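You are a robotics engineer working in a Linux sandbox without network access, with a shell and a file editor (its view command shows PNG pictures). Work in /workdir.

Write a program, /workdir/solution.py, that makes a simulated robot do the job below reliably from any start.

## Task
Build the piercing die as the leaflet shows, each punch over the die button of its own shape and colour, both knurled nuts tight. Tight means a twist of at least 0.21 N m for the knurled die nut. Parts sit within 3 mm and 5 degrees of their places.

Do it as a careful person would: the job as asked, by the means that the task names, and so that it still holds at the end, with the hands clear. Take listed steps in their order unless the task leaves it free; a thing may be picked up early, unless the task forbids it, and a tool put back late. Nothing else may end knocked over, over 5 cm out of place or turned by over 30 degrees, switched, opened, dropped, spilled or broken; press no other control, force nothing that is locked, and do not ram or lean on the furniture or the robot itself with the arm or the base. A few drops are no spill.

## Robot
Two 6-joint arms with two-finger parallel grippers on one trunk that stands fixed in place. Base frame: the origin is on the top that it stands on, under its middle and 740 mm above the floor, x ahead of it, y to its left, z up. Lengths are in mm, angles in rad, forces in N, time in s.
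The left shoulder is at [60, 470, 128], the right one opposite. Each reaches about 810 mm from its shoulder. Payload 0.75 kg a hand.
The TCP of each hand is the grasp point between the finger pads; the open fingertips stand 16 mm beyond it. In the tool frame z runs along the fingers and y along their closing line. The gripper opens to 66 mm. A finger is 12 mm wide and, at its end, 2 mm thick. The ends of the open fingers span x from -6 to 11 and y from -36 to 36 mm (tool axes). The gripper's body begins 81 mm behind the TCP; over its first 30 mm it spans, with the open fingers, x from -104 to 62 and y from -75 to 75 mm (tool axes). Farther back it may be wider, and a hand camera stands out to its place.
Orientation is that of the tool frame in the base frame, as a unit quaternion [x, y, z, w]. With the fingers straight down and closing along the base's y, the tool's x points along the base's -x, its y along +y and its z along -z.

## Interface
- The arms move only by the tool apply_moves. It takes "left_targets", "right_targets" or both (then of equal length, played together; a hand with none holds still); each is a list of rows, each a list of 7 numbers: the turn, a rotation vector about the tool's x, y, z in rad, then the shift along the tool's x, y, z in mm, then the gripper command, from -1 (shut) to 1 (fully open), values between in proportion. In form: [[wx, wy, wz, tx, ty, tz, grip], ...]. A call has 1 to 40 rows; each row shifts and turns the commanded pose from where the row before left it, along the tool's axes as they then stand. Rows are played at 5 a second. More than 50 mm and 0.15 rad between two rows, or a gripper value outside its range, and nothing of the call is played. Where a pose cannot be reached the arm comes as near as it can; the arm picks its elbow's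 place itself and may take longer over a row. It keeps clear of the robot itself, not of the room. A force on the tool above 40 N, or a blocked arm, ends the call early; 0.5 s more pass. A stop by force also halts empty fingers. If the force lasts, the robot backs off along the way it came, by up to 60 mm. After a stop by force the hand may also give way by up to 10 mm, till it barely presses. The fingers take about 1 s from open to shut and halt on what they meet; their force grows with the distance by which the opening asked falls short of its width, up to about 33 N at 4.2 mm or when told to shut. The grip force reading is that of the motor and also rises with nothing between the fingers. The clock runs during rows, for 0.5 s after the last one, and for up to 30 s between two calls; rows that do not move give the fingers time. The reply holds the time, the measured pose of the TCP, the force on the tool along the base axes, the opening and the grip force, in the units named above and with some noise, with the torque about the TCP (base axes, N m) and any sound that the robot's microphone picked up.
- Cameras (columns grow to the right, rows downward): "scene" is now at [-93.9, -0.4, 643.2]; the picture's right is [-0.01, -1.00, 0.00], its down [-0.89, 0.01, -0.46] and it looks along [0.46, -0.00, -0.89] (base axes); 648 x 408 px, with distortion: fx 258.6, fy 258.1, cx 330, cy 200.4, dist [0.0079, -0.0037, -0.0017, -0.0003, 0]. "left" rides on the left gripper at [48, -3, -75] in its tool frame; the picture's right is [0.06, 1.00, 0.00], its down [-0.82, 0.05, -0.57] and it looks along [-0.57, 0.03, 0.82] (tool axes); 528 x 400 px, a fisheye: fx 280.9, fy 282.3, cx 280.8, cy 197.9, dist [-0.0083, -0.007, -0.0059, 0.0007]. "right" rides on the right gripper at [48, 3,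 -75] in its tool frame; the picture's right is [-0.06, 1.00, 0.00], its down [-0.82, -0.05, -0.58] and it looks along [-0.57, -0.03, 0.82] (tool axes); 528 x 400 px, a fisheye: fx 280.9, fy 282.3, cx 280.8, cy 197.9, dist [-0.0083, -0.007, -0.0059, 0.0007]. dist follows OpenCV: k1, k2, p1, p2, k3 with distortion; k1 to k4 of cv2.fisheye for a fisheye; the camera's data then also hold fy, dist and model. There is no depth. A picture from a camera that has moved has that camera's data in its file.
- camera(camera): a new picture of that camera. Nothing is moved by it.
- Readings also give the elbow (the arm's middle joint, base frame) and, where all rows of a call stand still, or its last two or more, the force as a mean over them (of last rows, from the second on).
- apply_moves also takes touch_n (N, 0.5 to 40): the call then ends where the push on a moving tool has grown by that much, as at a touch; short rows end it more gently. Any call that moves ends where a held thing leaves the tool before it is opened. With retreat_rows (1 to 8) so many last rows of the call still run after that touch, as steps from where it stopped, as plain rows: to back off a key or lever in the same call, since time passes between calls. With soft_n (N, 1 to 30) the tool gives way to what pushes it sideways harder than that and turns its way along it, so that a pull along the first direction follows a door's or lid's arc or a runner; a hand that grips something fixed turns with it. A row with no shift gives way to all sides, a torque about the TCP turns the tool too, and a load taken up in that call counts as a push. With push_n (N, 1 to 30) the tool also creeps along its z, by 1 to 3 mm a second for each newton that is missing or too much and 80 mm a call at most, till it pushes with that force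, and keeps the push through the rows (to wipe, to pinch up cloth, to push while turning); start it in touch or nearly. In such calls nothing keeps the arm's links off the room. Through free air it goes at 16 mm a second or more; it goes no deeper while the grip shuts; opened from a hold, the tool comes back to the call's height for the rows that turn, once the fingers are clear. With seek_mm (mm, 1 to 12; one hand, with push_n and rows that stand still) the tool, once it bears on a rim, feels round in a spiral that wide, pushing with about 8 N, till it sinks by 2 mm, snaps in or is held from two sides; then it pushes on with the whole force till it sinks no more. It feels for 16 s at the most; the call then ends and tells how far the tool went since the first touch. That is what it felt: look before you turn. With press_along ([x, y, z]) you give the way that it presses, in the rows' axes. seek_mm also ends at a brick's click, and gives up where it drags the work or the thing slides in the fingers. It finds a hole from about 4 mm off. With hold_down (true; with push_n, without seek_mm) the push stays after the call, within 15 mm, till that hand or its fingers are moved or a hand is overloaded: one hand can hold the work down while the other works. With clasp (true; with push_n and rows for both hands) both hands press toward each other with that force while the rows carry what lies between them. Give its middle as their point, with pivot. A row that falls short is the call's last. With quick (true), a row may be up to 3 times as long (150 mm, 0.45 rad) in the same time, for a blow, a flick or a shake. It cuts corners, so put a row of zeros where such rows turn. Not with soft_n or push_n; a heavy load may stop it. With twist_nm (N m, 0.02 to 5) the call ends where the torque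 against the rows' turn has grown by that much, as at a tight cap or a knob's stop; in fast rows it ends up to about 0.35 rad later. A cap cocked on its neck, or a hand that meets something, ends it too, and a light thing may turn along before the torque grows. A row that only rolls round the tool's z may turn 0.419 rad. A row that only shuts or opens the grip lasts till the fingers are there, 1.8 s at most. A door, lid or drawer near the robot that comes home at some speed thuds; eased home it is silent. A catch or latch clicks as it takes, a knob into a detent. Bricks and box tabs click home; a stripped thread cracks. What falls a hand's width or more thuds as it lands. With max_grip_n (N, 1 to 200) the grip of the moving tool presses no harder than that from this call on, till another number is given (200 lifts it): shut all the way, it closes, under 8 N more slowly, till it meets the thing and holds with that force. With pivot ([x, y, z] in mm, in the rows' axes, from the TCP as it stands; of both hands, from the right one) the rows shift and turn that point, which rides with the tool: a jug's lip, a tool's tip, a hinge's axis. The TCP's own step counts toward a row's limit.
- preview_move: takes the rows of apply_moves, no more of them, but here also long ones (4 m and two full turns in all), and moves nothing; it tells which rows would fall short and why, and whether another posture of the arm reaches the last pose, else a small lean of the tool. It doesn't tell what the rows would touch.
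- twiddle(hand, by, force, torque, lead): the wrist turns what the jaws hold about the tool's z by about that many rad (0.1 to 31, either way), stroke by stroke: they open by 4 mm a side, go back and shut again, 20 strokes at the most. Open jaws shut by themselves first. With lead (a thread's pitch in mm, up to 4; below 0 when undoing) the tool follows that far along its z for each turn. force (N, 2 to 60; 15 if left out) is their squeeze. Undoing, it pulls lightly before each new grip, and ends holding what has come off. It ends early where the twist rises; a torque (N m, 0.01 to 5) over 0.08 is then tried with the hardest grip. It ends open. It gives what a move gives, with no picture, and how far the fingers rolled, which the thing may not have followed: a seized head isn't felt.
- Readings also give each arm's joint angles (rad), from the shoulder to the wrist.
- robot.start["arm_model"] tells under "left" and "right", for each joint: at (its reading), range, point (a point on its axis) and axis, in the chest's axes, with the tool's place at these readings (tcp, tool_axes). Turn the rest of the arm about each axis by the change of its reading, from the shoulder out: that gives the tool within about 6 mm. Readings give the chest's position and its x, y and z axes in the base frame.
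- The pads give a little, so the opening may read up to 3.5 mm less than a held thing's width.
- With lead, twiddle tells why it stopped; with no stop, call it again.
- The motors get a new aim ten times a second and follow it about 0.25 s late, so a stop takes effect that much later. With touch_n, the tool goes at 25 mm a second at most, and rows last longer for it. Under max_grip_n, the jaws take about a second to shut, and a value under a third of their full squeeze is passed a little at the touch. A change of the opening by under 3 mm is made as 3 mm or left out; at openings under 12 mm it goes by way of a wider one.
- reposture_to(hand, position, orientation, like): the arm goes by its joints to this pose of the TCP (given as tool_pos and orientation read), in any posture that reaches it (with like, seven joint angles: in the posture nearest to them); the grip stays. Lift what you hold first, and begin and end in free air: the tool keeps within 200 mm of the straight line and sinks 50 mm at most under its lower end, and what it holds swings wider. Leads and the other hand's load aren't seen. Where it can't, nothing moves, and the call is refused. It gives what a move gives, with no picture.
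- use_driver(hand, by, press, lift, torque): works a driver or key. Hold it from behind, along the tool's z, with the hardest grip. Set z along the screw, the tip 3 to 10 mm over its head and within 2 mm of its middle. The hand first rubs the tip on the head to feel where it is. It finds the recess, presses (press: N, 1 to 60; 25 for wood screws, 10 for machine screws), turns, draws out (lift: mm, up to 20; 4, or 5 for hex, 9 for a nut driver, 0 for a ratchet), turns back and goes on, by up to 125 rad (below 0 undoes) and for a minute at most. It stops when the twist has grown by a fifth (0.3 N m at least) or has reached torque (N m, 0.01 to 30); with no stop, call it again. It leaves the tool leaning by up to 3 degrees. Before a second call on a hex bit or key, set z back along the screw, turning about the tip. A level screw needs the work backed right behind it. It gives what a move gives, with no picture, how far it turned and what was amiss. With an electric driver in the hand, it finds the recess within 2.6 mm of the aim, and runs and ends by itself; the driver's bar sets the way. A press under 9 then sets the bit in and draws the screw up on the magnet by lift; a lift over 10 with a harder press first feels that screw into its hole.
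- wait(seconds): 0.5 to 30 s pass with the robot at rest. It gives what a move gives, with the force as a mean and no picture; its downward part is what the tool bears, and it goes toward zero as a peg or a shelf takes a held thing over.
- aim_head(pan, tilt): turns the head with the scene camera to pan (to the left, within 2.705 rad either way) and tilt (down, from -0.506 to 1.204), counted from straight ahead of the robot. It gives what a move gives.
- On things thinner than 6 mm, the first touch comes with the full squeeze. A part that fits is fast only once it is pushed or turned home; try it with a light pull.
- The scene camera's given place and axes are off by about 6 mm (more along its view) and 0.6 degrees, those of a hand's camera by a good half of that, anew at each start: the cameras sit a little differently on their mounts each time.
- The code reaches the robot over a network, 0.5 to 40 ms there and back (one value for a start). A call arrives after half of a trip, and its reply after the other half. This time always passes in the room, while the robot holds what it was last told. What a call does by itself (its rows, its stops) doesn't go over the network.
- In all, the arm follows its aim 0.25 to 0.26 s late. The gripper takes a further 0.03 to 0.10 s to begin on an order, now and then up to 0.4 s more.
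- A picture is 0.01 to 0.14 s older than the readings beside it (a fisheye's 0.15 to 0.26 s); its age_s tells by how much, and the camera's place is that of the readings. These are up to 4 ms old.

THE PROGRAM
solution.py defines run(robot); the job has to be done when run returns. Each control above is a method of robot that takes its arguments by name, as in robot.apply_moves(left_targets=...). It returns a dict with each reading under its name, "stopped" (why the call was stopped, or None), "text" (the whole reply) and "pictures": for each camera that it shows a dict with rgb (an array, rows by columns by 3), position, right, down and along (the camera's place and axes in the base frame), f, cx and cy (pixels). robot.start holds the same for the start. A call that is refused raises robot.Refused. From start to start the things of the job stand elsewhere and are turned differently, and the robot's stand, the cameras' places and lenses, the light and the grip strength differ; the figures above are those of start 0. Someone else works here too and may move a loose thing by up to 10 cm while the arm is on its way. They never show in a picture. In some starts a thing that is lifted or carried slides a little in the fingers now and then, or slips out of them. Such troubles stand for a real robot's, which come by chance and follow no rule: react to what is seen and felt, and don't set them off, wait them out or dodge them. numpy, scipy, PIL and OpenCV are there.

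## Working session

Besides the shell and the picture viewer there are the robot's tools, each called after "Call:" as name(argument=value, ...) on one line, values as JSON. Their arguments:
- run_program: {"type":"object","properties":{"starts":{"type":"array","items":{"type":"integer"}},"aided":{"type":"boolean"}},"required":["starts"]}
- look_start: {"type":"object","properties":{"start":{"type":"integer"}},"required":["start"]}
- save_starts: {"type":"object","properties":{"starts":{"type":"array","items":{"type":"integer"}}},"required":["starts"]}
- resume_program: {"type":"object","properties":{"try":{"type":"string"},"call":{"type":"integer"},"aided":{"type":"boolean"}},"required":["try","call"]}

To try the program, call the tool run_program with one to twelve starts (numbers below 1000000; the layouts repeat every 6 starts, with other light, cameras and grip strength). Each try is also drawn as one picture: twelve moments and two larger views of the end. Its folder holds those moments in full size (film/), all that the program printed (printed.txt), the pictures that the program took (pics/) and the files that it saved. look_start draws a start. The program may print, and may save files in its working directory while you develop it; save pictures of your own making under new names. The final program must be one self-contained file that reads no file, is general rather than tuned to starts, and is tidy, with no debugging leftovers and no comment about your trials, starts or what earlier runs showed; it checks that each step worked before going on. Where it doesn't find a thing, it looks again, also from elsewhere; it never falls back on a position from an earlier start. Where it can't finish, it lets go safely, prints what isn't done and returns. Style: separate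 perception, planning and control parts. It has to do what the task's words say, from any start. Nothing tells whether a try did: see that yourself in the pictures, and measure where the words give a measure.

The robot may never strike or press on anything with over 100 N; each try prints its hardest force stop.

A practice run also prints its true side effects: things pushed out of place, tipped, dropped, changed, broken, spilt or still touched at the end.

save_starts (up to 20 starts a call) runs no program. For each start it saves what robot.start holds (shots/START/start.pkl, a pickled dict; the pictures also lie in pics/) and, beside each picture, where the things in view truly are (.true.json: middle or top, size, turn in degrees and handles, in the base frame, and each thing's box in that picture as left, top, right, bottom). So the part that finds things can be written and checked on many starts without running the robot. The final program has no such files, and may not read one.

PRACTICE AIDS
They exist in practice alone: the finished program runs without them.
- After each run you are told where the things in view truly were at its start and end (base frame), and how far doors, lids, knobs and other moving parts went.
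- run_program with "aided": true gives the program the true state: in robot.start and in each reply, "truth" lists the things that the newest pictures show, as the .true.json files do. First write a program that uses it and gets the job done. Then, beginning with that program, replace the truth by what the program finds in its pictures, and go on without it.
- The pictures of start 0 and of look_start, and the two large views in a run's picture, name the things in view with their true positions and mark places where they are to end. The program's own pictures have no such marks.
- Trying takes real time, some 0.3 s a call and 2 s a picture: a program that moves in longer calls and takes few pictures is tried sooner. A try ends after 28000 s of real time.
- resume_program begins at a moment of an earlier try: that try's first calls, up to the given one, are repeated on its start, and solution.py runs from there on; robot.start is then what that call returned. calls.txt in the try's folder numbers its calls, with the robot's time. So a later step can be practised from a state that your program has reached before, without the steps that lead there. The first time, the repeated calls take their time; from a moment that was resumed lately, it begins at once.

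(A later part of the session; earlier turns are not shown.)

```bash
cd /workdir; cat src/40_planning.py
```

```text
# ================================================================= planning

OPEN_GAP = 66.0
DOWN = turn(y=np.pi)
FINGER_SECTIONS = np.array([(16, -1.6, 8.4, 0, 2.5), (-22, -16, 16.5, 3.7, 19), (-38, -22, 20, 5.3, 23),
                            (-46, -27, 33, 5.5, 27), (-70, -27, 33, 5.5, 27)])
HAND_BOXES = [((-33, 33), (-76, 76), (-115, -70)), ((-38, 38), (-40, 40), (-235, -115)),
              ((38, 66), (-14, 14), (-100, -68)), ((-104, -33), (-30, 30), (-125, -81))]
TRANSIT_MARGIN, TRANSIT_HEADROOM, TRANSIT_FLOOR = 14, 22, 55


def hand_at(place, lean=0.0):
    """The tool's pose with its fingertips at place, pointing down and leaning about their closing line."""
    return place @ DOWN @ turn(y=lean) @ shift(-TIP_X, 0, -TIP_Z)


def looking_at(point, reach, yaw, lean=0.0):
    """The tool's pose that shows a point from that far off, in the part of the picture free of fingers."""
    axes = planar(0, 0, yaw) @ DOWN @ turn(y=lean)
    return shift(*point) @ axes @ shift(reach * np.sin(0.3) - 48, 0, 75 - reach * np.cos(0.3))


def between(start, end, stride=25.0, swing=0.12):
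    """Evenly spaced poses from just after start to end."""
    vector = vector_of(start[:3, :3].T @ end[:3, :3])
    count = int(max(1, np.ceil(distance(start, end) / stride), np.ceil(np.linalg.norm(vector) / swing)))
    return [frame(start[:3, :3] @ rotation_of(vector * share), start[:3, 3] + share * (end - start)[:3, 3])
            for share in np.arange(1, count + 1) / count]


def box_points(spans, spacing):
    axes = [np.linspace(low, high, int(np.ceil((high - low) / spacing)) + 1) for low, high in spans]
    points = np.stack(np.meshgrid(*axes, indexing='ij'), -1).reshape(-1, 3)
    return points[((points == points.min(0)) | (points == points.max(0))).any(1)]


@lru_cache(maxsize=64)
def hand_points(gap):
    """Points on the outside of the hand, in the tool's frame."""
    points = [box_points(spans, 12) for spans in HAND_BOXES]
    for z in np.arange(16, -70, -4.0):
        x0, x1, y0, y1 = (np.interp(-z, -FINGER_SECTIONS[:, 0], column) for column in FINGER_SECTIONS.T[1:])
        for side in SIDES:
            points.append(box_points(((x0, x1), (y0 + gap / 2, y1 + gap / 2), (z, z)), 6) * (1, side, 1))
    return np.vstack(points)


def load_points(kind, held):
    """Points on the outside of a held part, in the tool's frame."""
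    return carry(held, np.vstack([kind.shape.fixed_edges.points[::3], kind.shape.corners]))


def pole_gap(points):
    """How near some points come to the head's pole, which leans back."""
    ahead = points[:, 0] - 24 + 0.12 * np.maximum(points[:, 2] - 80, 0)
    return np.hypot(np.maximum(ahead, 0), np.maximum(np.abs(points[:, 1]) - 23, 0)).min()


class Chart:
    """How high things stand above each spot of the table."""

    FINE = 2

    def __init__(self, bodies):
        self.heights = np.zeros(np.multiply(GRID.shape[:2], self.FINE), np.uint8)
        solids = [carry(pose, solid.corners) for shape, pose in bodies for solid in shape.solids]
        for corners in sorted(solids, key=lambda corners: corners[:, 2].max()):
            if corners[:, 2].max() < 255:
                paint(self.heights, cells(corners)[:, ::-1] * self.FINE, round(corners[:, 2].max()))
        self._grown = {}

    def shortfall(self, points, margin):
        """By how much some points would have to rise to clear all that lies within margin of them."""
        if margin not in self._grown:
            self._grown[margin] = cv2.dilate(self.heights, disc(round(margin / CELL * self.FINE)))
        at = np.clip(np.round(cells(points) * self.FINE).astype(int), 0, np.subtract(self.heights.shape, 1))
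        return float((self._grown[margin][at[:, 0], at[:, 1]] - points[:, 2]).max())

    def lift(self, pose, points):
        """How far to raise the tool from pose for it to travel freely, also over parts that have been moved."""
        points = carry(pose, points)
        return max(0.0, self.shortfall(points, TRANSIT_MARGIN) + TRANSIT_HEADROOM, TRANSIT_FLOOR - points[:, 2].min())


def posture(calibration, target, spare=0.1):
    """The joints that put the tool at target with so much of their ranges to spare, or None."""
    kinematics = calibration.kinematics
    if kinematics.stretch(target) > 0.985:
        return None
    joints = calibration.solve(target, kinematics.seed(target))
    if joints is None or np.abs(joints[3]) > 1.3 or joints[4] < 0.2:
        return None
    return joints if (joints > kinematics.limits[:, 0] + spare).all() and (joints < kinematics.limits[:, 1] - spare).all() else None


def drawn_in(calibration, pose, stretch=0.96):
    """The pose, moved toward the shoulder until the arm needs no more than that share of its length."""
    kinematics = calibration.kinematics
    inward = (kinematics.shoulder - pose[:3, 3]) * (1, 1, 0)
    for _ in range(30):
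        if kinematics.stretch(pose) > stretch:
            pose = shift(*(0.015 * inward)) @ pose
    return pose


def unwound(kinematics, pose, last_roll):
    """The pose, rolled back if the wrist would pass the end of its range on its way from last_roll."""
    roll = last_roll + wrap(kinematics.seed(pose)[ROLL] - last_roll)
    return pose @ turn(z=kinematics.sense * (np.clip(roll, -2.88, 2.88) - roll))


def swing(calibration, postures):
    """The tool's poses as the joints go evenly through some postures."""
    poses = []
    for start, end in zip(postures, postures[1:]):
        count = int(np.ceil(np.abs((end - start) / (0.055, 0.06, 0.07, 0.1, 0.1, 0.11)).max() + 1e-6))
        poses += [calibration.pose(start + (end - start) * k / count) for k in range(1, count + 1)]
    return poses


def routes(calibration, start, target, chart, points):
    """Ways for the tool from start to target: straight up, across by the joints, straight down."""
    clear = [shift(z=chart.lift(pose, points)) @ pose for pose in (start, target)]
    rolls = [calibration.kinematics.seed(pose)[ROLL] for pose in clear]
    room = min(25, min(pole_gap(carry(pose, points)) for pose in (start, target)) - 2)
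    for detour, (rise, stretch) in product((0, 70, 140), ((0, 0.985), (25, 0.96), (55, 0.96), (95, 0.96), (25, 0.85),
                                                         (70, 0.85), (70, 0.75), (130, 0.8))):
        top = max(pose[2, 3] for pose in clear) + rise
        raised = [drawn_in(calibration, shift(x=detour * (pose[0, 3] < 150), z=top - pose[2, 3] if rise else 0) @ pose, stretch)
                  for pose in clear]
        raised = [unwound(calibration.kinematics, pose, roll) for pose, roll in zip(raised, rolls)]
        postures = [posture(calibration, pose, spare) for pose, spare in zip(raised, (0, 0.1))]
        if any(joints is None or abs(joints[ROLL] - roll) > np.pi for joints, roll in zip(postures, rolls)):
            continue
        across = between(clear[0], raised[0]) + swing(calibration, postures) + between(raised[1], clear[1])
        swept = [carry(pose, points) for pose in across]
        if all(chart.shortfall(at, TRANSIT_MARGIN - 3) < 6 - TRANSIT_HEADROOM and pole_gap(at) > room for at in swept):
            poses = [start, *between(start, clear[0], 15), *across, *between(clear[1], target, 15)]
            yield [pose for before, pose in zip(poses, poses[1:]) if not np.allclose(before, pose, atol=2e-3)] or [target]


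# A leg carries a part to goal; hold is the tool's pose in the part's frame.
Leg = namedtuple('Leg', 'side hold goal final cost')
BEARINGS = 24
LEANS = np.array([0, *(side * lean for lean in (10, 20, 30, 40, 50, 90, 130, 140) for side in SIDES)]) * DEG
RELAY_COST = 7.0
HOVER = 70


def grip_opening(kind):
    return kind.width + 12


def touch_opening(kind):
    return 30 if kind.long else 17


def hold_of(kind, bearing, lean, tips):
    """The tool's pose in a part's frame.  Fingers that lean take it higher up and reach past its axis."""
    aslant = abs(np.sin(lean))
    place = planar(0, 0, bearing * 2 * np.pi / BEARINGS, tips + 4 * aslant + 3 * max(0, -np.cos(lean)))
    return hand_at(place, lean) @ shift(z=4 * aslant ** 4)


class Planner:
    """Chooses arm and grasp for a part, and a stop on the table if no single grasp will do."""

    def __init__(self, calibrations, kind, others, table_top, opening=None):
        self.calibrations, self.kind, self.table_top = calibrations, kind, table_top
        self.chart = Chart(others)
        self.hand = hand_points(opening or grip_opening(kind))
        self.frontier = GRID[table_top][:, 0].max() + 20
        bearings = range(0, BEARINGS, BEARINGS // kind.closings if kind.closings else 1)
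        self.holds = {grasp: hold_of(kind, *grasp) for grasp in product(bearings, LEANS, kind.tips)}

    def is_free(self, points, margin):
        """Whether some points are over the table's top, with nothing within margin of them."""
        rows, columns = np.clip(np.round(cells(points)).astype(int), 0, np.subtract(WORKTOP.shape, 1)).T
        return self.chart.shortfall(points * (1, 1, 0), margin) <= 0 and self.table_top[rows, columns].mean() > 0.9

    def cost(self, side, pose, hold):
        """How awkward it is for an arm to hold the part like that at pose; inf if it can't."""
        calibration, tool = self.calibrations[side], pose @ hold
        slant = np.arccos(np.clip(-tool[2, 2], -1, 1))
        if slant > 53 * DEG or abs(tool[2, 1]) > 0.1 or calibration.kinematics.stretch(tool) > 0.975:
            return np.inf
        points = carry(tool, self.hand)
        gap = pole_gap(points)
        if gap < 12 or self.chart.shortfall(points, 1.5) > -1:
            return np.inf
        loaded = np.vstack([self.hand, load_points(self.kind, invert(hold))])
        clear = shift(z=self.chart.lift(tool, loaded)) @ tool
        if posture(calibration, clear) is None:
            return np.inf
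        joints = posture(calibration, tool)
        if joints is None:
            return np.inf
        flange, pivots, _ = calibration.kinematics.chain(joints)
        column = np.linalg.norm((carry(flange, self.hand) - pivots[0])[:, :2], axis=1).min()
        gap = min(gap, pole_gap(np.linspace(pivots[2], pivots[4], 12)) - 30)
        tight = sum(cost for margin, cost in ((4, 3), (7, 1), (12, 0.4)) if self.chart.shortfall(points, margin) > 0)
        sideways = np.hypot(*(carry(invert(pose), carry(tool, (48, 0, -75)))[:2]))
        strain = calibration.kinematics.stretch(clear) + 0.2 * self.kind.mass
        return (tight + (slant / (20 * DEG)) ** 2 + (max(0, strain - 0.87) / 0.06) ** 2
                + (max(0, 35 - gap) / 12) ** 2 + (max(0, 45 - sideways) / 12) ** 2 + 0.03 * joints[ROLL] ** 2
                + (max(0, 120 - column) / 8) ** 2 + 2 * joints[3] ** 2
                + (max(0, points[:, 0].max() - self.frontier) / 25) ** 2)

    def table(self, pose, steepest=np.pi):
        """The cost of every grasp on the part at pose."""
        costs = {(side, bearing, lean, tips): 0.5 * self.kind.tips.index(tips) + self.cost(side, pose, hold)
                 for side, ((bearing, lean, tips), hold) in product(self.calibrations, self.holds.items())
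                 if abs(lean) <= steepest}
        return {grasp: cost for grasp, cost in costs.items() if np.isfinite(cost)}

    def legs(self, takes, goal, puts, final):
        """All legs that join a way of taking the part with a way of putting it at goal, the best first."""
        period = BEARINGS // self.kind.turns if self.kind.turns else 1
        best = {}
        for (side, bearing, *rest), cost in puts.items():
            key = (side, bearing % period, *rest)
            best[key] = min(best.get(key, (np.inf, 0)), (cost, bearing))
        legs = []
        for (side, bearing, *rest), cost in takes.items():
            if (side, bearing % period, *rest) in best:
                more, ending = best[(side, bearing % period, *rest)]
                spin = turn(z=(ending - bearing) * 2 * np.pi / BEARINGS)
                legs.append(Leg(side, self.holds[(bearing, *rest)], goal @ spin, final, cost + more))
        return sorted(legs, key=lambda leg: leg.cost)

    def spots(self, yaws, count, rest=np.eye(4)):
        """Free places on the table, in easy reach of both arms, where the part could be put."""
        footprint = load_points(self.kind, rest) * (1, 1, 0)
        spots = []
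        for x, y, yaw in product(range(90, 360, 15), range(-300, 301, 15), yaws):
            spot = planar(x, y, yaw)
            points = carry(spot, footprint)
            if self.is_free(points, 12):
                reach = max(distance(spot, frame(position=calibration.kinematics.shoulder))
                            for calibration in self.calibrations.values())
                crowding = sum(30 for margin in (20, 30) if self.chart.shortfall(points, margin) > 0)
                spots.append((reach + crowding + max(0, 120 - pole_gap(points)), spot))
        chosen = []
        for _, spot in sorted(spots, key=lambda pair: pair[0]):
            if len(chosen) < count and all(distance(spot, other) > 50 or abs(heading(invert(other) @ spot)) > 0.3
                                           for other in chosen):
                chosen.append(spot)
        return [spot @ rest for spot in chosen]

    def resting_places(self, side, hold):
        """Where an arm can put down the part that it holds: standing if that can be done, else lying."""
        places = []
        for rest in [np.eye(4), *self.kind.falls[:1]]:
            spots = self.spots(np.arange(12) * np.pi / 6, 60, rest)
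            if rest[2, 2] < 0.9:
                spots = [spot @ turn(z=heading(hold) + half) for spot in spots for half in (0, np.pi)]
            costs = [self.cost(side, shift(z=4) @ spot, hold) for spot in spots]
            places += [spots[k] for k in np.argsort(costs)[:3] if np.isfinite(costs[k])]
        return places

    def way_to(self, leg, pose, start, rise):
        """A way from start down to the part, if there is one and it leads on to the leg's goal; else None."""
        calibration = self.calibrations[leg.side]
        loaded = np.vstack([hand_points(round(self.kind.width)), load_points(self.kind, invert(leg.hold))])
        hover = drawn_in(calibration, shift(z=HOVER) @ pose @ leg.hold, 0.975)
        there, onward = (next(routes(calibration, first, last, self.chart, points), None) for first, last, points in (
            (start, hover, hand_points(66)), (hover, shift(z=rise) @ leg.goal @ leg.hold, loaded)))
        return there + between(hover, pose @ leg.hold) if there and onward else None

    def choose(self, pose, goal, passable, shunned=()):
        """The best leg that is passable and unlike the shunned ones, or None."""
        def like(leg, others):
            return sum(leg.side == other.side and leg.final == other.final
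                       and np.linalg.norm(to_twist(invert(leg.hold) @ other.hold)[3:]) < 0.2 for other in others)

        def rank(leg):
            return leg.cost + 0.75 * like(leg, shunned) ** 2

        barred = []
        for thorough, patience in ((False, 12), (True, 50)):
            for leg in sorted(self.plan(pose, goal, thorough), key=rank):
                if len(barred) < patience and not like(leg, barred):
                    if passable(leg):
                        return leg
                    barred.append(leg)
        return None

    def plan(self, pose, goal, thorough):
        """First legs for getting the part from pose to goal; unless thorough, only the promising sorts of them."""
        legs = self.legs(self.table(pose, 0), goal, self.table(goal, 0), True)
        if legs and legs[0].cost < 0.7 and not thorough:
            return legs
        takes, puts = self.table(pose), self.table(goal, 0 if self.kind is NUT else np.pi)
        legs = self.legs(takes, goal, puts, True)
        relay = RELAY_COST * (2 if self.kind.shape.height > 2 * self.kind.width else 1)
        first, last = heading(pose), heading(goal)
        yaws = [first + share * wrap(last - first) for share in (0.5, 0.25, 0.75)] if self.kind.long else [last]
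        for spot in self.spots(yaws, 3) if thorough or not legs or legs[0].cost > relay - 2 else ():
            stops = self.table(spot)
            for onward in self.legs(stops, goal, puts, True)[:1]:
                legs += [leg._replace(cost=leg.cost + relay + onward.cost) for leg in self.legs(takes, spot, stops, False)]
        if tilt(pose) > 0.3 and (thorough or len(legs) < 3):
            legs += self.turnings(takes, self.kind.falls[0] if pose[2, 2] < -0.9 else pose)
        return legs

    def turnings(self, takes, lying):
        """Legs that lay a fallen part where and how it can be stood up from."""
        legs = []
        for spot in self.spots(np.arange(6) * np.pi / 3, 12, shift(*-lying[:2, 3]) @ lying):
            for onward in sorted(self.table(spot, 1).values())[:1]:
                legs += [leg._replace(cost=leg.cost + 4 * RELAY_COST + onward)
                         for leg in self.legs(takes, spot, self.table(spot), False)]
        return legs

    def way_out(self, pose):
        """The shift over the table that brings a boxed-in part most into the open."""
        points = load_points(self.kind, pose)

        def merit(way):
            unhindered = all(self.chart.shortfall(points + share * way + 3 * UP, 0) <= 0 for share in (0.3, 0.5, 0.75, 1))
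            room = sum(self.is_free(points + way, margin) for margin in (4, 8, 12, 20, 30, 40))
            inward = -np.linalg.norm(points.mean(0) + way - (200, 0, 0))
            return 10 * unhindered + room + (inward - np.linalg.norm(way)) / 60

        return max((np.r_[way, 0] for length in (25, 45, 70, 100) for way in polygon(2 * length, 24)), key=merit)

    def touches(self, pose):
        """Arms, each with a hold that rests both fingertips on top of the part; the best first."""
        corners, middle = carry(pose, self.kind.shape.corners), carry(pose, self.kind.shape.middle)
        along = np.diff(carry(pose, self.kind.shape.core), axis=0)[0]
        place = planar(*middle[:2], np.arctan2(-along[0], along[1]), 12 if self.kind.long else corners[:, 2].max())
        holds = [invert(pose) @ hand_at(place @ turn(z=half), lean) for half, lean in product((0, np.pi), LEANS[:7])]
        costs = [(self.cost(side, pose, hold), side, hold) for side, hold in product(self.calibrations, holds)]
        return [(side, hold) for cost, side, hold in sorted(costs, key=lambda option: option[0]) if np.isfinite(cost)]
```

```bash
cd /workdir; cat src/50_control.py
```

```text
# ================================================================== control

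SUBSETS = np.array(list(product((False, True), repeat=6)))
STIFFNESS = np.array([150, 250, 300, 100, 100, 15])  # N m per rad


class Arm:
    """One arm with its gripper and its camera; its moves make up for sag and friction."""

    def __init__(self, robot, side):
        self.robot, self.side = robot, side
        self.kinematics = Kinematics(robot.start, side)
        self.calibration = Calibration(self.kinematics)
        self.friction = Friction()
        self.opening = OPEN_GAP
        self.load = self.held = self.partner = None
        self._read(robot.start)
        self._set_aim(self.joints)
        self.mount = invert(self.command) @ View.stated_pose(robot.start['pictures'][side])

    def _read(self, reply):
        side = self.side
        self.reply = reply
        self.reading = frame(quaternion_rotation(reply[side + '_orientation']), reply[side + '_tool_pos'])
        self.joints = self.kinematics.reconcile(self.reading, np.array(reply[side + '_joint angles'])[JOINTS])
        self.gap = reply[side + '_finger_gap']
        self.carry_load()

    def carry_load(self):
        if self.load:
            self.load.pose = self.pose @ self.held

    def _set_aim(self, joints):
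        self.aim, self.command = joints, self.kinematics.pose(joints)

    @property
    def pose(self):
        return self.calibration.pose(self.joints)

    def _rows(self, aims, stride=45.0, swing=0.14):
        rows, command = [], self.command
        for aim in aims:
            for step in between(command, self.kinematics.pose(aim), stride, swing):
                twist = np.round(to_twist(invert(command) @ step), 9)
                rows.append([*twist[3:].tolist(), *twist[:3].tolist(), 2 * self.opening / OPEN_GAP - 1])
                command = step
        return rows

    def _play(self, aims, **options):
        """Send the joints through some aims; returns why the robot stopped early, if it did."""
        rows, stop = self._rows(aims), None
        self._set_aim(aims[-1])
        while rows and not stop:
            try:
                self._read(self.robot.apply_moves(**{self.side + '_targets': rows[:40]}, **options))
                stop = self.reply['stopped'] or ('out of reach' if 'short by' in self.reply['text'] else None)
            except self.robot.Refused as refusal:
                stop = str(refusal)
            rows = rows[40:]
        if stop:
            trace('lost aim', tell(self.reply))  #dev
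            self.rebase(self._eased())
            self.partner.rebase(self.partner.aim)
        if self.load and not self.holds(self.load.kind.width):
            raise self.drop_load().lose('has slipped out of the fingers')
        return stop

    def drop_load(self):
        """Count the hand as empty; returns what it held."""
        thing, self.load, self.calibration.payload = self.load, None, 0.0
        return thing

    def rebase(self, aim):
        """Agree anew on the command after the robot has changed it by itself, as a stop does for both arms."""
        self._set_aim(aim)
        try:
            self._read(self.robot.reposture_to(
                hand=self.side, position=self.command[:3, 3].tolist(), like=self.reply[self.side + '_joint angles'],
                orientation=rotation_quaternion(self.command[:3, :3])))
            trace('rebase', tell(self.reply), show(invert(self.command) @ self.reading))  #dev
        except self.robot.Refused:
            self._set_aim(self.joints)

    def _postures(self, poses):
        postures = [self.joints]
        for pose in poses:
            postures.append(self.calibration.solve(pose, postures[-1]))
            if postures[-1] is None:
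                raise Setback('a pose is out of reach')
        return postures[1:]

    def can_follow(self, poses, margin=0.0):
        """Ask the robot whether it would get through these poses, with a margin to itself at the last."""
        last = poses[-1]
        towards = [(post - last[:3, 3]) * (1, 1, 0) for post in (self.kinematics.points[0], np.zeros(3))]
        probes = [shift(*(margin * (way / np.linalg.norm(way) - UP))) @ last for way in towards] if margin else []
        try:
            postures = self._postures(poses + probes)
            sampled = postures[len(poses) - 1::-(len(poses) // 36 + 1)][::-1] + postures[len(poses):]
            rows = self._rows(sampled, 1000, 3)
            return 'every row is in reach' in self.robot.preview_move(**{self.side + '_targets': rows})['text']
        except (Setback, self.robot.Refused):
            return False

    def _drive(self, postures, restarts=3):
        """Lead the joints through some postures.

        The friction of an outstretched arm can read as a force that stops it in free air; then it goes on more slowly.
        """
        aims, aim, last = [], self.aim, self.joints
        for wanted in postures:
            steps = np.where(np.abs(wanted - last) > 0.0006, wanted - last, 0)
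            lead = self.friction.lead(self.calibration.burden(wanted), np.sign(steps))
            aim, last = np.where(steps, wanted + lead, aim), np.where(steps, wanted, last)
            aims.append(aim)
        before = self.joints
        stop = self._play(aims + aims[-1:] * (2 if len(aims) > 1 else 1))
        if not stop:
            stuck = (self.joints - before) * np.sign(steps) < 0.0006 if len(postures) == 1 else np.zeros(6, bool)
            self.friction.learn(self.calibration.burden(self.joints), np.sign(steps), self.aim - self.joints, stuck)
        elif restarts and 'force on the tool' in stop and self.kinematics.stretch(self.pose) > 0.8:
            rest = [self.joints, *postures[np.abs(postures - self.joints).max(1).argmin():]]
            self._drive([joints for ends in zip(rest, rest[1:]) for joints in np.linspace(*ends, 4)[1:]], restarts - 1)
        else:
            raise Setback(f'the {self.side} arm was stopped: {stop}')

    def follow(self, poses):
        """Go through the poses, starting and ending gently."""
        postures = [self.joints, *self._postures(poses)]
        count = len(poses)
        stations = [0.3, *range(1, count), count - 0.45, count - 0.15, count]
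        self._drive([np.array([np.interp(at, range(count + 1), column) for column in zip(*postures)]) for at in stations])

    def move(self, target, stride=15.0):
        self.follow(between(self.pose, target, stride))

    def height(self, point):
        return carry(self.pose, point)[2]

    def _motion(self, point):
        return self.calibration.motion(self.joints, frame(position=carry(self.pose, point)))

    def _best_steps(self, target, point, tolerance, subsets, scatter):
        """A step toward target by those joints whose help outweighs their scatter."""
        wanted = self._postures([target])[0] - self.joints
        motion = self._motion(point) / np.array(tolerance)[:, None]
        miss, noise = motion @ wanted, (np.linalg.norm(motion, axis=0) * scatter) ** 2
        options = []
        for subset in subsets:
            steps = np.zeros(6)
            steps[subset] = np.linalg.lstsq(motion[:, subset], miss, rcond=None)[0]
            options.append((np.sum((miss - motion @ steps) ** 2) + 0.6 * noise[subset].sum(), steps))
        return min(options, key=lambda option: option[0])[1]

    def _step(self, steps):
        worthwhile = np.abs(steps).max() > 0.0006
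        if worthwhile:
            self._drive([self.joints + steps])
        return worthwhile

    def settle(self, target, point, tolerance, tries=1):
        """Close in on target; point is the spot, in the tool's frame, that the tolerance is for."""
        for _ in range(tries):
            if not self._step(self._best_steps(target, point, tolerance, SUBSETS, Friction.SCATTER)):
                return

    def _eased(self, shoulder=0.0):
        """The command under which all joints stay put; shoulder is how near that one is to giving way downward."""
        directions = np.where(np.arange(6) == SHOULDER, shoulder, 0)
        return self.joints + self.friction.lead(self.calibration.burden(self.joints), directions)

    def line_up(self, target, point, tolerance, tries):
        """Trim the light joints until the shoulder alone would lower the tool onto target.

        They move in coarse, uneven steps, so the joints that do the same job take turns.
        """
        subsets, others = SUBSETS[SUBSETS[:, SHOULDER] & ~SUBSETS[:, ELBOW]], np.arange(6) != SHOULDER
        self._play([self._eased(0.6)])
        for count in range(tries):
            scatter = Friction.SCATTER * ((0.45, 0, 1, 1.2, 0.75, 1) if count % 3 == 1 else (1, 0, 1, 0.8, 0.75, 1))
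            steps = self._best_steps(target, point, tolerance, subsets, scatter) * others
            trace_arm(self, f'  trim {(steps * 1e3).round()}', target, point)  #dev
            if not self._step(steps):
                break
        self._play([self._eased(0.6)])

    def sink(self, point, height, push):
        """Lower a point in the tool's frame by the shoulder alone; returns False if so many newtons are not enough."""
        lever = -self._motion(point)[2, SHOULDER]
        for _ in range(14):
            left, sliding = self.height(point) - height, self._eased(1)[SHOULDER]
            room = sliding + push * lever / 1000 / STIFFNESS[SHOULDER] - self.aim[SHOULDER]
            if left < 0.7 or room < 0.001:
                break
            aim = self.aim.copy()
            aim[SHOULDER] = max(aim[SHOULDER], sliding - 0.005)
            aim[SHOULDER] += min(min(left, 2.5) / lever, room)
            if self._play([aim, aim]):
                break
        return self.height(point) - height < 0.7

    def rub(self, point, radius, wiggle):
        """Go once round a circle with the light joints, turning to and fro by wiggle; the push stays as it is."""
        middle, motion = self.aim, self._motion(point)[np.ix_([0, 1, 5], LIGHT_JOINTS)]
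        angles = np.linspace(0, 2.5 * np.pi, 16)
        swings = np.zeros((len(angles) + 2, 6))
        swings[1:-1, LIGHT_JOINTS] = np.linalg.solve(
            motion, [radius * np.cos(angles), radius * np.sin(angles), wiggle * np.sin(2.4 * angles)]).T
        bands = self.friction.values[:, 2] * np.sign(np.diff(swings, axis=0))
        self._play([*(middle + swings[1:] + bands), middle])

    def glide(self, target, point, tolerance, stride, push):
        """Go straight up or down to target in short steps; returns False if a push of so many newtons is not enough."""
        def ahead():
            return carry(target, point)[2] - self.height(point)
        sense, stalls, friction = np.sign(ahead()), 0, self.friction.state()
        for _ in range(int(abs(ahead())) + 12):
            left, force = ahead(), min(push, 4.0 * (stalls - 1))
            if sense * left < 0.8:
                return True
            step = sense * np.clip(abs(left), 2, stride)
            if force > 0:
                self.friction.restore(friction)
                self.press(target, point, -sense * force)
            else:
                self.settle(shift(z=step - left) @ target, point, tolerance)
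            trace_arm(self, f'glide {force}', target, point)  #dev
            if sense * (left - ahead()) > max(0.9, 0.25 * abs(step)):
                stalls, friction = 0, self.friction.state()
            elif force >= push:
                break
            else:
                stalls += 1
        self.friction.restore(friction)
        return False

    def _pressing(self, target, point, force):
        """The command that bears straight down on a point in the tool's frame, keeping it over target."""
        level = shift(z=self.height(point) - carry(target, point)[2]) @ target
        levers = self.kinematics.levers(self.joints, point)
        directions = np.sign(levers * force) * (np.abs(levers) > 0.1)
        lead = self.friction.lead(self.calibration.burden(self.joints), directions)
        return self._postures([level])[0] + lead + levers * force / STIFFNESS

    def press(self, target, point, force):
        aim = self._pressing(target, point, force)
        self._play([(self.aim + aim) / 2, aim, aim, aim])

    def relax(self):
        """Take the strain off the joints without moving them."""
        self._play([self._eased()])

    @property
    def rolled(self):
        """How far the hand is rolled clockwise, seen from behind."""
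        return self.kinematics.sense * self.joints[ROLL]

    def roll(self, angle, point, **options):
        """Turn the hand clockwise, seen from behind, round a point in its frame; the push stays as it is.

        Returns why the robot stopped early, if it did.
        """
        angles, centring = np.linspace(0, angle, int(abs(angle) / 0.135) + 2)[1:], LIGHT_JOINTS[:2]
        orbit = np.array([carry(self.pose @ turn(z=part), point) for part in angles]) - carry(self.pose, point)
        swings = np.zeros((len(angles), 6))
        swings[:, centring] = np.linalg.solve(self._motion(point)[:2, centring], -orbit[:, :2].T).T
        swings[:, ROLL] = self.kinematics.sense * angles
        return self._play(self.aim + swings, **options)

    def roll_room(self, sense):
        """How far the hand can roll clockwise (sense 1) or back (-1), with a margin to the robot itself."""
        inward = -self.pose[:3, 3] * (1, 1, 0)
        start, points, poses = shift(*(8 * inward / np.linalg.norm(inward))) @ self.pose, hand_points(round(self.gap)), []
        for angle in np.arange(0.15, 2.6 - sense * self.rolled, 0.15):
            if pole_gap(carry(start @ turn(z=sense * angle), points)) < 8:
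                break
            poses.append(start @ turn(z=sense * angle))
        while poses and not self.can_follow(poses):
            del poses[-2:]
        return 0.15 * len(poses)

    @property
    def twist(self):
        """The torque, in N m, with which the hand turns clockwise."""
        return float(np.dot(self.reply[self.side + '_wrist_torque'], -self.pose[:3, 2]))

    def grip(self, opening):
        if min(opening, OPEN_GAP) != self.opening:
            self.opening = min(opening, OPEN_GAP)
            self._play([self.aim] * 3)

    def holds(self, width):
        return abs(self.gap + 1 - width) < 3.5

    def picture(self):
        return self.robot.camera(camera=self.side)['pictures'][self.side]

    def view(self, picture=None):
        tool = self.pose
        return View(picture or self.picture(), tool @ self.mount, [Body(finger_shape(round(self.gap)), tool)])
```

```bash
cd /workdir; cat src/55_skills.py
```

```text
TIPS = (TIP_X, 0, TIP_Z)
PAD_OVERHANG = 1.2
NUT_GRIP = 11.5  # The fingertips' height above a nut's seat; lower down they would brush the pillar.
RUBS = (1.5, 3, 4.5, 6)
# Where a part is landed, try by try, from where its seat is seen to be.
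LANDINGS = [(0, 0)] * 3 + polygon(2.6, 5)[[0, 2, 4, 1, 3]].tolist()
# Where each arm first looks at the die from: sideways offset, distance, yaw and lean of the hand.
FIRST_LOOKS = ((0, 210, -45, 0), (0, 170, 0, 0), (30, 170, -90, 0), (40, 170, -90, -15),
               (0, 170, -135, 0), (0, 170, -45, 15), (-20, 165, -90, 0))


class Worker(Arm):
    """An arm that finds its way over the table, and takes and fits parts."""

    def __init__(self, robot, side):
        super().__init__(robot, side)
        self.sign = 1 if side == 'left' else -1
        self.world = self.hold = None
        self.parked = False

    # ------------------------------------------------------------ getting about

    def outline(self, swing=0.0):
        """Points on the hand and its load, which may swing so far about the closing line."""
        points = [hand_points(round(self.gap))]
        for angle in {-swing, 0, swing} if self.load else ():
            points.append(load_points(self.load.kind, about(shift(*TIPS), (0, 0, 0, 0, angle, 0)) @ self.held))
        return np.vstack(points)

    def reach(self, target):
        """Go to target over all that is in the way; returns False, without moving, if there is no way."""
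        chart = Chart(self.world.bodies(self.load))
        for swing in (0.5, 0.25, 0.0) if self.load else (0.0,):
            for route in islice(routes(self.calibration, self.pose, target, chart, self.outline(swing)), 8):
                if self.can_follow(route):
                    self.parked = False
                    self.calibration.new_visit()
                    self.follow(route)
                    return True
        return False

    def travel(self, target):
        if not self.reach(target):
            raise Setback(f'the {self.side} arm finds no way')

    def park(self):
        if not self.parked:
            self.travel(planar(300, 380 * self.sign, 0, 260) @ DOWN)
            self.parked = True

    def withdraw(self):
        start = self.pose
        self.move(shift(z=8) @ start, 4)
        self.move(drawn_in(self.calibration, shift(z=40) @ start, 0.985))

    # ------------------------------------------------------------------ looking

    def peer_at(self, point, reach, yaw, lean=0):
        """Bring the camera to look at a point; yaw and lean are in degrees.  Returns whether it could."""
        target = drawn_in(self.calibration, looking_at(point, reach, self.sign * yaw * DEG, lean * DEG))
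        points = carry(target, self.outline())
        target = shift(z=max(0, Chart(self.world.bodies()).shortfall(points, TRANSIT_MARGIN) + 12)) @ target
        return posture(self.calibration, target) is not None and pole_gap(points) > 15 and self.reach(target)

    def get_bearings(self):
        """Learn how the camera sits on the hand and how the arm errs, by looking at the die from all round."""
        world, sights = self.world, 0
        self.calibration = Calibration(self.kinematics, world.die)
        for aside, reach, yaw, lean in FIRST_LOOKS:
            if self.peer_at(carry(world.die, (0, 0, BASE_TOP)) + (0, aside * self.sign, 0), reach, yaw, lean):
                if not sights:
                    self.measure_mount()
                picture = self.picture()
                if world.sight_die(self, picture):
                    sights += 1
                    world.weigh_pins(self.view(picture))
        if sights < 3:
            raise Setback(f'the {self.side} camera does not find the die')
        world.orient_die()

    def measure_mount(self):
        pictures = []
        for opening in (40, 20, OPEN_GAP):
            self.grip(opening)
            pictures.append((self.picture(), self.gap))
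        self.mount = find_mount(pictures, self.mount)

    def look_round(self):
        """A new view, with the arm's bearings renewed if the die is in it."""
        picture = self.picture()
        self.world.sight_die(self, picture)
        return self.view(picture)

    def look_at(self, thing):
        pose = self.world.examine(self, self.picture(), thing)
        if pose is None:
            raise thing.lose('is not where it was')
        return pose

    def look_over(self, thing, hold, height):
        """Hover above a grasp and look at the thing."""
        target = drawn_in(self.calibration, shift(z=height) @ thing.pose @ hold, 0.975)
        if distance(self.pose, target) < 60 and np.linalg.norm(to_twist(invert(self.pose) @ target)[3:]) < 0.15:
            self.move(target)
        else:
            self.travel(target)
        self.grip(grip_opening(thing.kind))
        return self.look_at(thing)

    # ------------------------------------------------------- taking and leaving

    @property
    def foot(self):
        """The middle of the load's underside, in the tool's frame."""
        return self.held[:3, 3]

    def bearing(self, pose):
        """The tool's pose that brings the load to pose."""
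        return pose @ invert(self.held)

    def planner(self):
        return Planner({self.side: self.calibration}, self.load.kind, self.world.bodies(self.load), self.world.table_top)

    def close_on(self, thing):
        self.relax()
        self.grip(0)
        trace('gap', self.gap)  #dev
        if not self.holds(thing.kind.width):
            self.grip(grip_opening(thing.kind))
            raise thing.lose('is not between the fingers')

    def take(self, thing, hold):
        """Close on a thing that has just been looked at, and lift it clear."""
        kind = thing.kind
        grasp = self.look_over(thing, hold, 24) @ hold
        self.settle(shift(z=24) @ grasp, TIPS, (1.2, 1.2, 4, 0.03, 0.03, 0.03), 2)
        self.move(shift(z=3) @ grasp, 6)
        grasp = self.look_at(thing) @ hold
        self.settle(grasp, TIPS, (0.8, 0.8, 0.8, 0.02, 0.02, 0.015), 4)
        trace_arm(self, 'grasp', grasp, TIPS)  #dev
        strayed = to_twist(shift(*np.negative(TIPS)) @ invert(self.pose) @ grasp @ shift(*TIPS))
        self.close_on(thing)
        self.load, self.hold, self.calibration.payload = thing, hold, kind.mass
        self.held = about(shift(*TIPS), strayed * (1, 0, 1, 0, 1, not kind.closings)) @ invert(hold)
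        self.carry_load()
        self.world.examine_load(self, self.picture(), fresh=True)
        self.draw_out(15)

    def draw_out(self, more):
        """Draw the load straight up until it is free, and so much more."""
        start, depth = self.pose, self.world.depth_of(self.load)
        if depth > 2 and not self.glide(shift(z=depth + 3) @ start, self.foot, (0.5, 0.5, 1.5, 0.012, 0.012, 0.012), 7, 24):
            raise Setback(f'the {self.load.kind.name} does not come out')
        self.move(shift(z=depth + more) @ start)

    def let_go(self):
        """Open the fingers a little, if they are closed on something."""
        self.relax()
        self.drop_load()
        if self.gap > self.opening + 3:
            self.grip(self.gap + 12.5)

    def set_down(self, goal):
        """Put the load on the table."""
        thing = self.load
        self.travel(self.bearing(shift(z=25) @ goal))
        self.world.examine_load(self, self.picture())
        self.move(self.bearing(shift(z=5) @ goal), 6)
        self.settle(self.bearing(shift(z=4) @ goal), self.foot, (2, 2, 2, 0.008, 0.008, 0.03), 3)
        self.glide(self.bearing(shift(z=-2.5) @ goal), self.foot, (2, 2, 1, 0.01, 0.01, 0.03), 2.5, 2)
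        trace_arm(self, 'set down', self.bearing(goal), self.foot)  #dev
        self.let_go()
        thing.pose, thing.seen_by = goal, None
        self.withdraw()

    def drag(self, thing, hold, way):
        """Bear on top of a thing with both fingertips and slide it over the table."""
        self.look_over(thing, hold, HOVER)
        self.grip(touch_opening(thing.kind))
        self.move(shift(z=3) @ thing.pose @ hold, 6)
        postures = self._postures(between(self.pose, shift(*way) @ self.pose, 4))
        self._play([self.aim] * 12 + [self.aim + joints - self.joints for joints in postures], push_n=6)
        self.rebase(self._eased())
        self.withdraw()

    def get_clear(self):
        """After a setback: leave the load on a free spot, or else on whatever is under it, and back away."""
        with suppress(Setback):
            if self.load:
                self.draw_out(10)
                for place in self.planner().resting_places(self.side, invert(self.held)):
                    with suppress(Setback):
                        if self.load:
                            self.set_down(place)
        with suppress(Setback):
            if self.load:
                lowest = carry(self.load.pose, self.load.kind.shape.corners)[:, 2].min()
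                self.glide(shift(z=-lowest) @ self.pose, self.foot, (2, 2, 1, 0.02, 0.02, 0.03), 6, 2)
        if self.load:
            self.load.lose('was left')
        with suppress(Setback):
            self.let_go()
        with suppress(Setback):
            self.withdraw()

    # ------------------------------------------------------------------ fitting

    def grasp_serves(self, seat, goal):
        """Whether the load can still be fitted as it now sits in the fingers."""
        slid = to_twist(self.hold @ self.held)
        if np.linalg.norm(slid[:3]) < 3 and np.linalg.norm(slid[3:]) < 4 * DEG:
            return True
        if seat.kind is NUT and tilt(self.bearing(goal) @ DOWN) > 8 * DEG:
            return False
        return np.isfinite(self.planner().cost(self.side, shift(z=seat.release + 1.5) @ goal, invert(self.held)))

    def take_aim(self, seat, goal):
        """Look at the die and the load; returns the goal, moved along with the parts that guide it."""
        picture = self.picture()
        self.world.examine_load(self, picture)
        if not self.grasp_serves(seat, goal):
            raise Setback(f'the {seat.kind.name} has slid too far in the fingers')
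        self.world.sight_die(self, picture)
        return self.world.play(self.view(picture), seat) @ goal

    def approach(self, seat, goal):
        """Carry the load to some way above its seat; returns the goal as seen from there."""
        above = shift(z=seat.entry + 22) @ goal
        if not seat.kind.long:
            self.travel(self.bearing(above))
            return self.take_aim(seat, goal)
        across = self.world.die[:3, 1] * np.sign(self.world.die[0, 1])
        self.travel(self.bearing(shift(*(45 * across)) @ above))
        aim = self.take_aim(seat, goal)
        self.move(self.bearing(shift(*(45 * across)) @ above))
        self.move(self.bearing(shift(z=seat.entry + 22) @ aim))
        return aim

    def poise(self, seat, goal, aim):
        """Hold the load level, a little above its seat; returns the goal as seen from there."""
        lean = 0.012 if seat.kind.long else 0.02
        for _ in range(4):
            target = self.bearing(shift(z=seat.entry + 7) @ aim)
            self.move(target, 6)
            self.settle(target, self.foot, (1.5, 1.5, 2.5, lean / 2, lean / 2, 0.015), 3)
            aim = self.take_aim(seat, goal)
            off = to_twist(invert(shift(z=seat.entry + 7) @ aim) @ self.load.pose)
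            if np.abs(off / (3, 3, 3.5, lean, lean, 0.04)).max() < 1:
                break
        return aim

    def land(self, seat, aim):
        """Bring the load down on the mouth of its seat with a light push; returns whether it went in."""
        rim, long = shift(z=seat.entry) @ aim, seat.kind.long
        tolerance = (0.35, 0.35, 0.5, *[0.015 if long else 0.025] * 2, 0.004 if long else 0.012)
        self.line_up(self.bearing(rim), self.foot, tolerance, 3)
        self.sink(self.foot, rim[2, 3] + 3.2, 4)
        self.line_up(self.bearing(rim), self.foot, tolerance, 16)
        trace_arm(self, 'lined', self.bearing(rim), self.foot)  #dev
        return self.sink_in(seat, aim)

    def sink_in(self, seat, aim):
        rim, bite = aim[2, 3] + seat.entry, 4.2 if seat.release else 6
        self.sink(self.foot, rim - bite, 5)
        trace_arm(self, 'sunk', self.bearing(shift(z=seat.entry) @ aim), self.foot)  #dev
        return self.height(self.foot) < rim - (1.8 if seat.kind is NUT else 0.68 * bite)

    def jiggle(self, kind, radius):
        self.rub(self.foot, radius, radius * (0.003 if kind.long else 0.02) * bool(kind.turns))
        trace('rubbed', radius)  #dev

    def feel_for(self, seat, aim, radii):
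        """Rub the load round on the mouth of its seat; returns whether it went in."""
        for radius in radii:
            self.jiggle(seat.kind, radius)
            if self.sink_in(seat, aim):
                return True
        return False

    def lower(self, seat, aim):
        """Guide the load down its seat, jiggling it where it hangs; returns whether it is seen to be far enough."""
        found = np.clip(to_twist(invert(aim) @ self.load.pose), -1.5, 1.5)
        goal = self.bearing(shift(z=seat.release or -2) @ aim @ from_twist(found * (0.5, 0.5, 0, 0, 0, 0.5)))
        for radius in RUBS[1:]:
            self.glide(goal, self.foot, (0.6, 0.6, 1, 0.012, 0.012, 0.005 if seat.kind.long else 0.012), 6, 8)
            trace_arm(self, 'down', self.bearing(aim), self.foot)  #dev
            if not seat.release + 3 < self.height(self.foot) - aim[2, 3] < seat.entry - 8:
                break
            self.jiggle(seat.kind, radius)
        self.relax()
        picture = self.picture()
        self.world.examine_load(self, picture)
        self.world.sight_die(self, picture)
        trace('HOME?', show(invert(aim) @ self.load.pose))  #dev
        return -4.5 < (self.load.pose - aim)[2, 3] < seat.release + 4 and tilt(self.load.pose) < 6 * DEG

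    def catch_thread(self):
        """Give a nut on its stud a part turn; less of one if it sits askew in the fingers and would wobble."""
        self.roll(min(self.roll_room(1), 0.05 / max(tilt(self.held @ DOWN), 0.03)), self.foot)
        trace_nut(self, 'caught')  #dev
        return True

    def insert(self, seat, goal):
        """Put the load into its seat, looking anew after each miss, and let go; returns where it went."""
        aim = self.approach(seat, goal)
        for attempt, aside in enumerate(LANDINGS):
            aim = self.poise(seat, goal, aim)
            radii = RUBS[:1 if seat.kind.tall else 2 + attempt]
            if self.land(seat, shift(*aside) @ aim) or self.feel_for(seat, aim, radii):
                if self.catch_thread() if seat.kind is NUT else self.lower(seat, aim):
                    self.let_go()
                    return aim
            trace('MISS', attempt)  #dev
            self.draw_out(6)
        if seat.kind.keyed:
            # A keyed shank looks much the same an eighth of a turn on, so that is tried next.
            self.held = self.held @ turn(z=np.pi / 4)
        raise Setback(f'the {seat.kind.name} does not go in')

    def press_down(self, goal):
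        """Press a button down with both fingertips, one on each side of its hole; returns how far it stands proud."""
        axes = frame(self.pose[:3, :3])
        corner = np.add(TIPS, (np.clip(-60 * axes[2, 0], -4, 4), 0, PAD_OVERHANG))
        on_top = shift(*carry(goal, (0, 0, 20))) @ axes @ shift(*-corner)
        home = carry(on_top, corner)[2]
        self.move(shift(z=15) @ on_top, 5)
        self.grip(17.5)
        self.line_up(shift(z=5) @ on_top, corner, (0.7, 0.7, 1, 0.05, 0.05, 0.05), 6)
        self.sink(corner, home, 5)
        for force in (10, 16, 21, 25, 29, 33):
            self.press(on_top, corner, force)
            trace_arm(self, f'home {force}', on_top, corner)  #dev
            proud = self.height(corner) - home
            if proud < (0.4 if force < 29 else 1.5):
                break
        self.relax()
        return proud

    def press_home(self, goal):
        return self.press_down(goal) < 1.5 or self.press_down(goal) < 2.3

    def grip_nut(self, nut, rolled):
        """Take a new grip on a nut on its stud, with the hand rolled so far."""
        self.let_go()
        if self.height(TIPS) < nut.pose[2, 3] + NUT_GRIP - 2:
            self.settle(self.round_nut(nut), TIPS, (1.5, 1.5, 1, 0.03, 0.03, 0.05), 2)
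        self.roll(rolled - self.rolled, TIPS)
        self.settle(self.round_nut(nut), TIPS, (0.7, 0.7, 1.2, 0.02, 0.02, 0.03), 5)
        trace_arm(self, 'round nut', self.round_nut(nut), TIPS)  #dev
        self.close_on(nut)

    def round_nut(self, nut, rise=0.0):
        return hand_at(planar(*nut.pose[:2, 3], heading(self.pose), nut.pose[2, 3] + NUT_GRIP + rise))

    def wind(self, end, wanted, twists):
        """Roll on toward end, the slower the stiffer it goes; returns whether the twist has got to be the wanted one.

        Fingers that slip can't give that much, so somewhat less is asked the longer the nut has been stiff.
        """
        step, track = 0.06, [(self.rolled, carry(self.pose, TIPS))]
        while end - self.rolled > 0.06 and len(track) < 80:
            stop = self.roll(min(step, end - self.rolled), TIPS)
            trace_nut(self, 'wind', self.twist > STIFF_TWIST and len(track) % 4 == 1)  #dev
            track.append((self.rolled, carry(self.pose, TIPS)))
            walked = max(np.linalg.norm(track[-1][1] - tips) for rolled, tips in track if self.rolled - rolled < 0.5)
            sunk = track[0][1][2] - self.height(TIPS)
            if stop or walked > 3 or sunk > 3.5 or not self.holds(NUT.width):
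                trace('WALKED', stop, round(walked, 1), round(sunk, 1))  #dev
                break
            twists.append(self.twist)
            bar = max(LEAST_TWIST, wanted - 0.006 * sum(twist > STIFF_TWIST for twist in twists))
            if sum(twist > bar for twist in twists[-6:]) >= 2:
                return True
            step = np.clip((bar + 0.05 - self.twist) / 1.2, 0.04, 0.35)
        return False

    def tighten(self, nut, twist, run, ease):
        """Run a nut down its stud, stroke by stroke; returns whether it took the twist."""
        nut.pose = self.world.play(self.look_round(), nut.seat) @ self.world.die @ nut.seat.place
        self.grip(grip_opening(NUT))
        self.settle(self.round_nut(nut, 24), TIPS, (1.2, 1.2, 4, 0.02, 0.02, 0.03), 2)
        self.move(self.round_nut(nut, 2), 6)
        first, last = self.rolled - self.roll_room(-1), self.rolled + self.roll_room(1)
        trace('stroke', first, last)  #dev
        if last - first < 0.7:
            raise Setback('there is no room to turn the nut')
        twists, firm = [], False
        while run > 0.3 and not firm:
            self.grip_nut(nut, first)
            self.sink(TIPS, self.height(TIPS) - 2, 3)
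            firm = self.wind(min(last, first + run), twist, twists)
            run -= max(self.rolled - first, (last - first) / 2)
            trace_nut(self, 'turned', True)  #dev
        strokes = int(np.ceil(ease / (last - first))) if firm else 0
        for _ in range(strokes):
            self.grip_nut(nut, last)
            self.roll(-ease / strokes, TIPS)
            trace_nut(self, 'eased', True)  #dev
        self.let_go()
        self.withdraw()
        return firm
```

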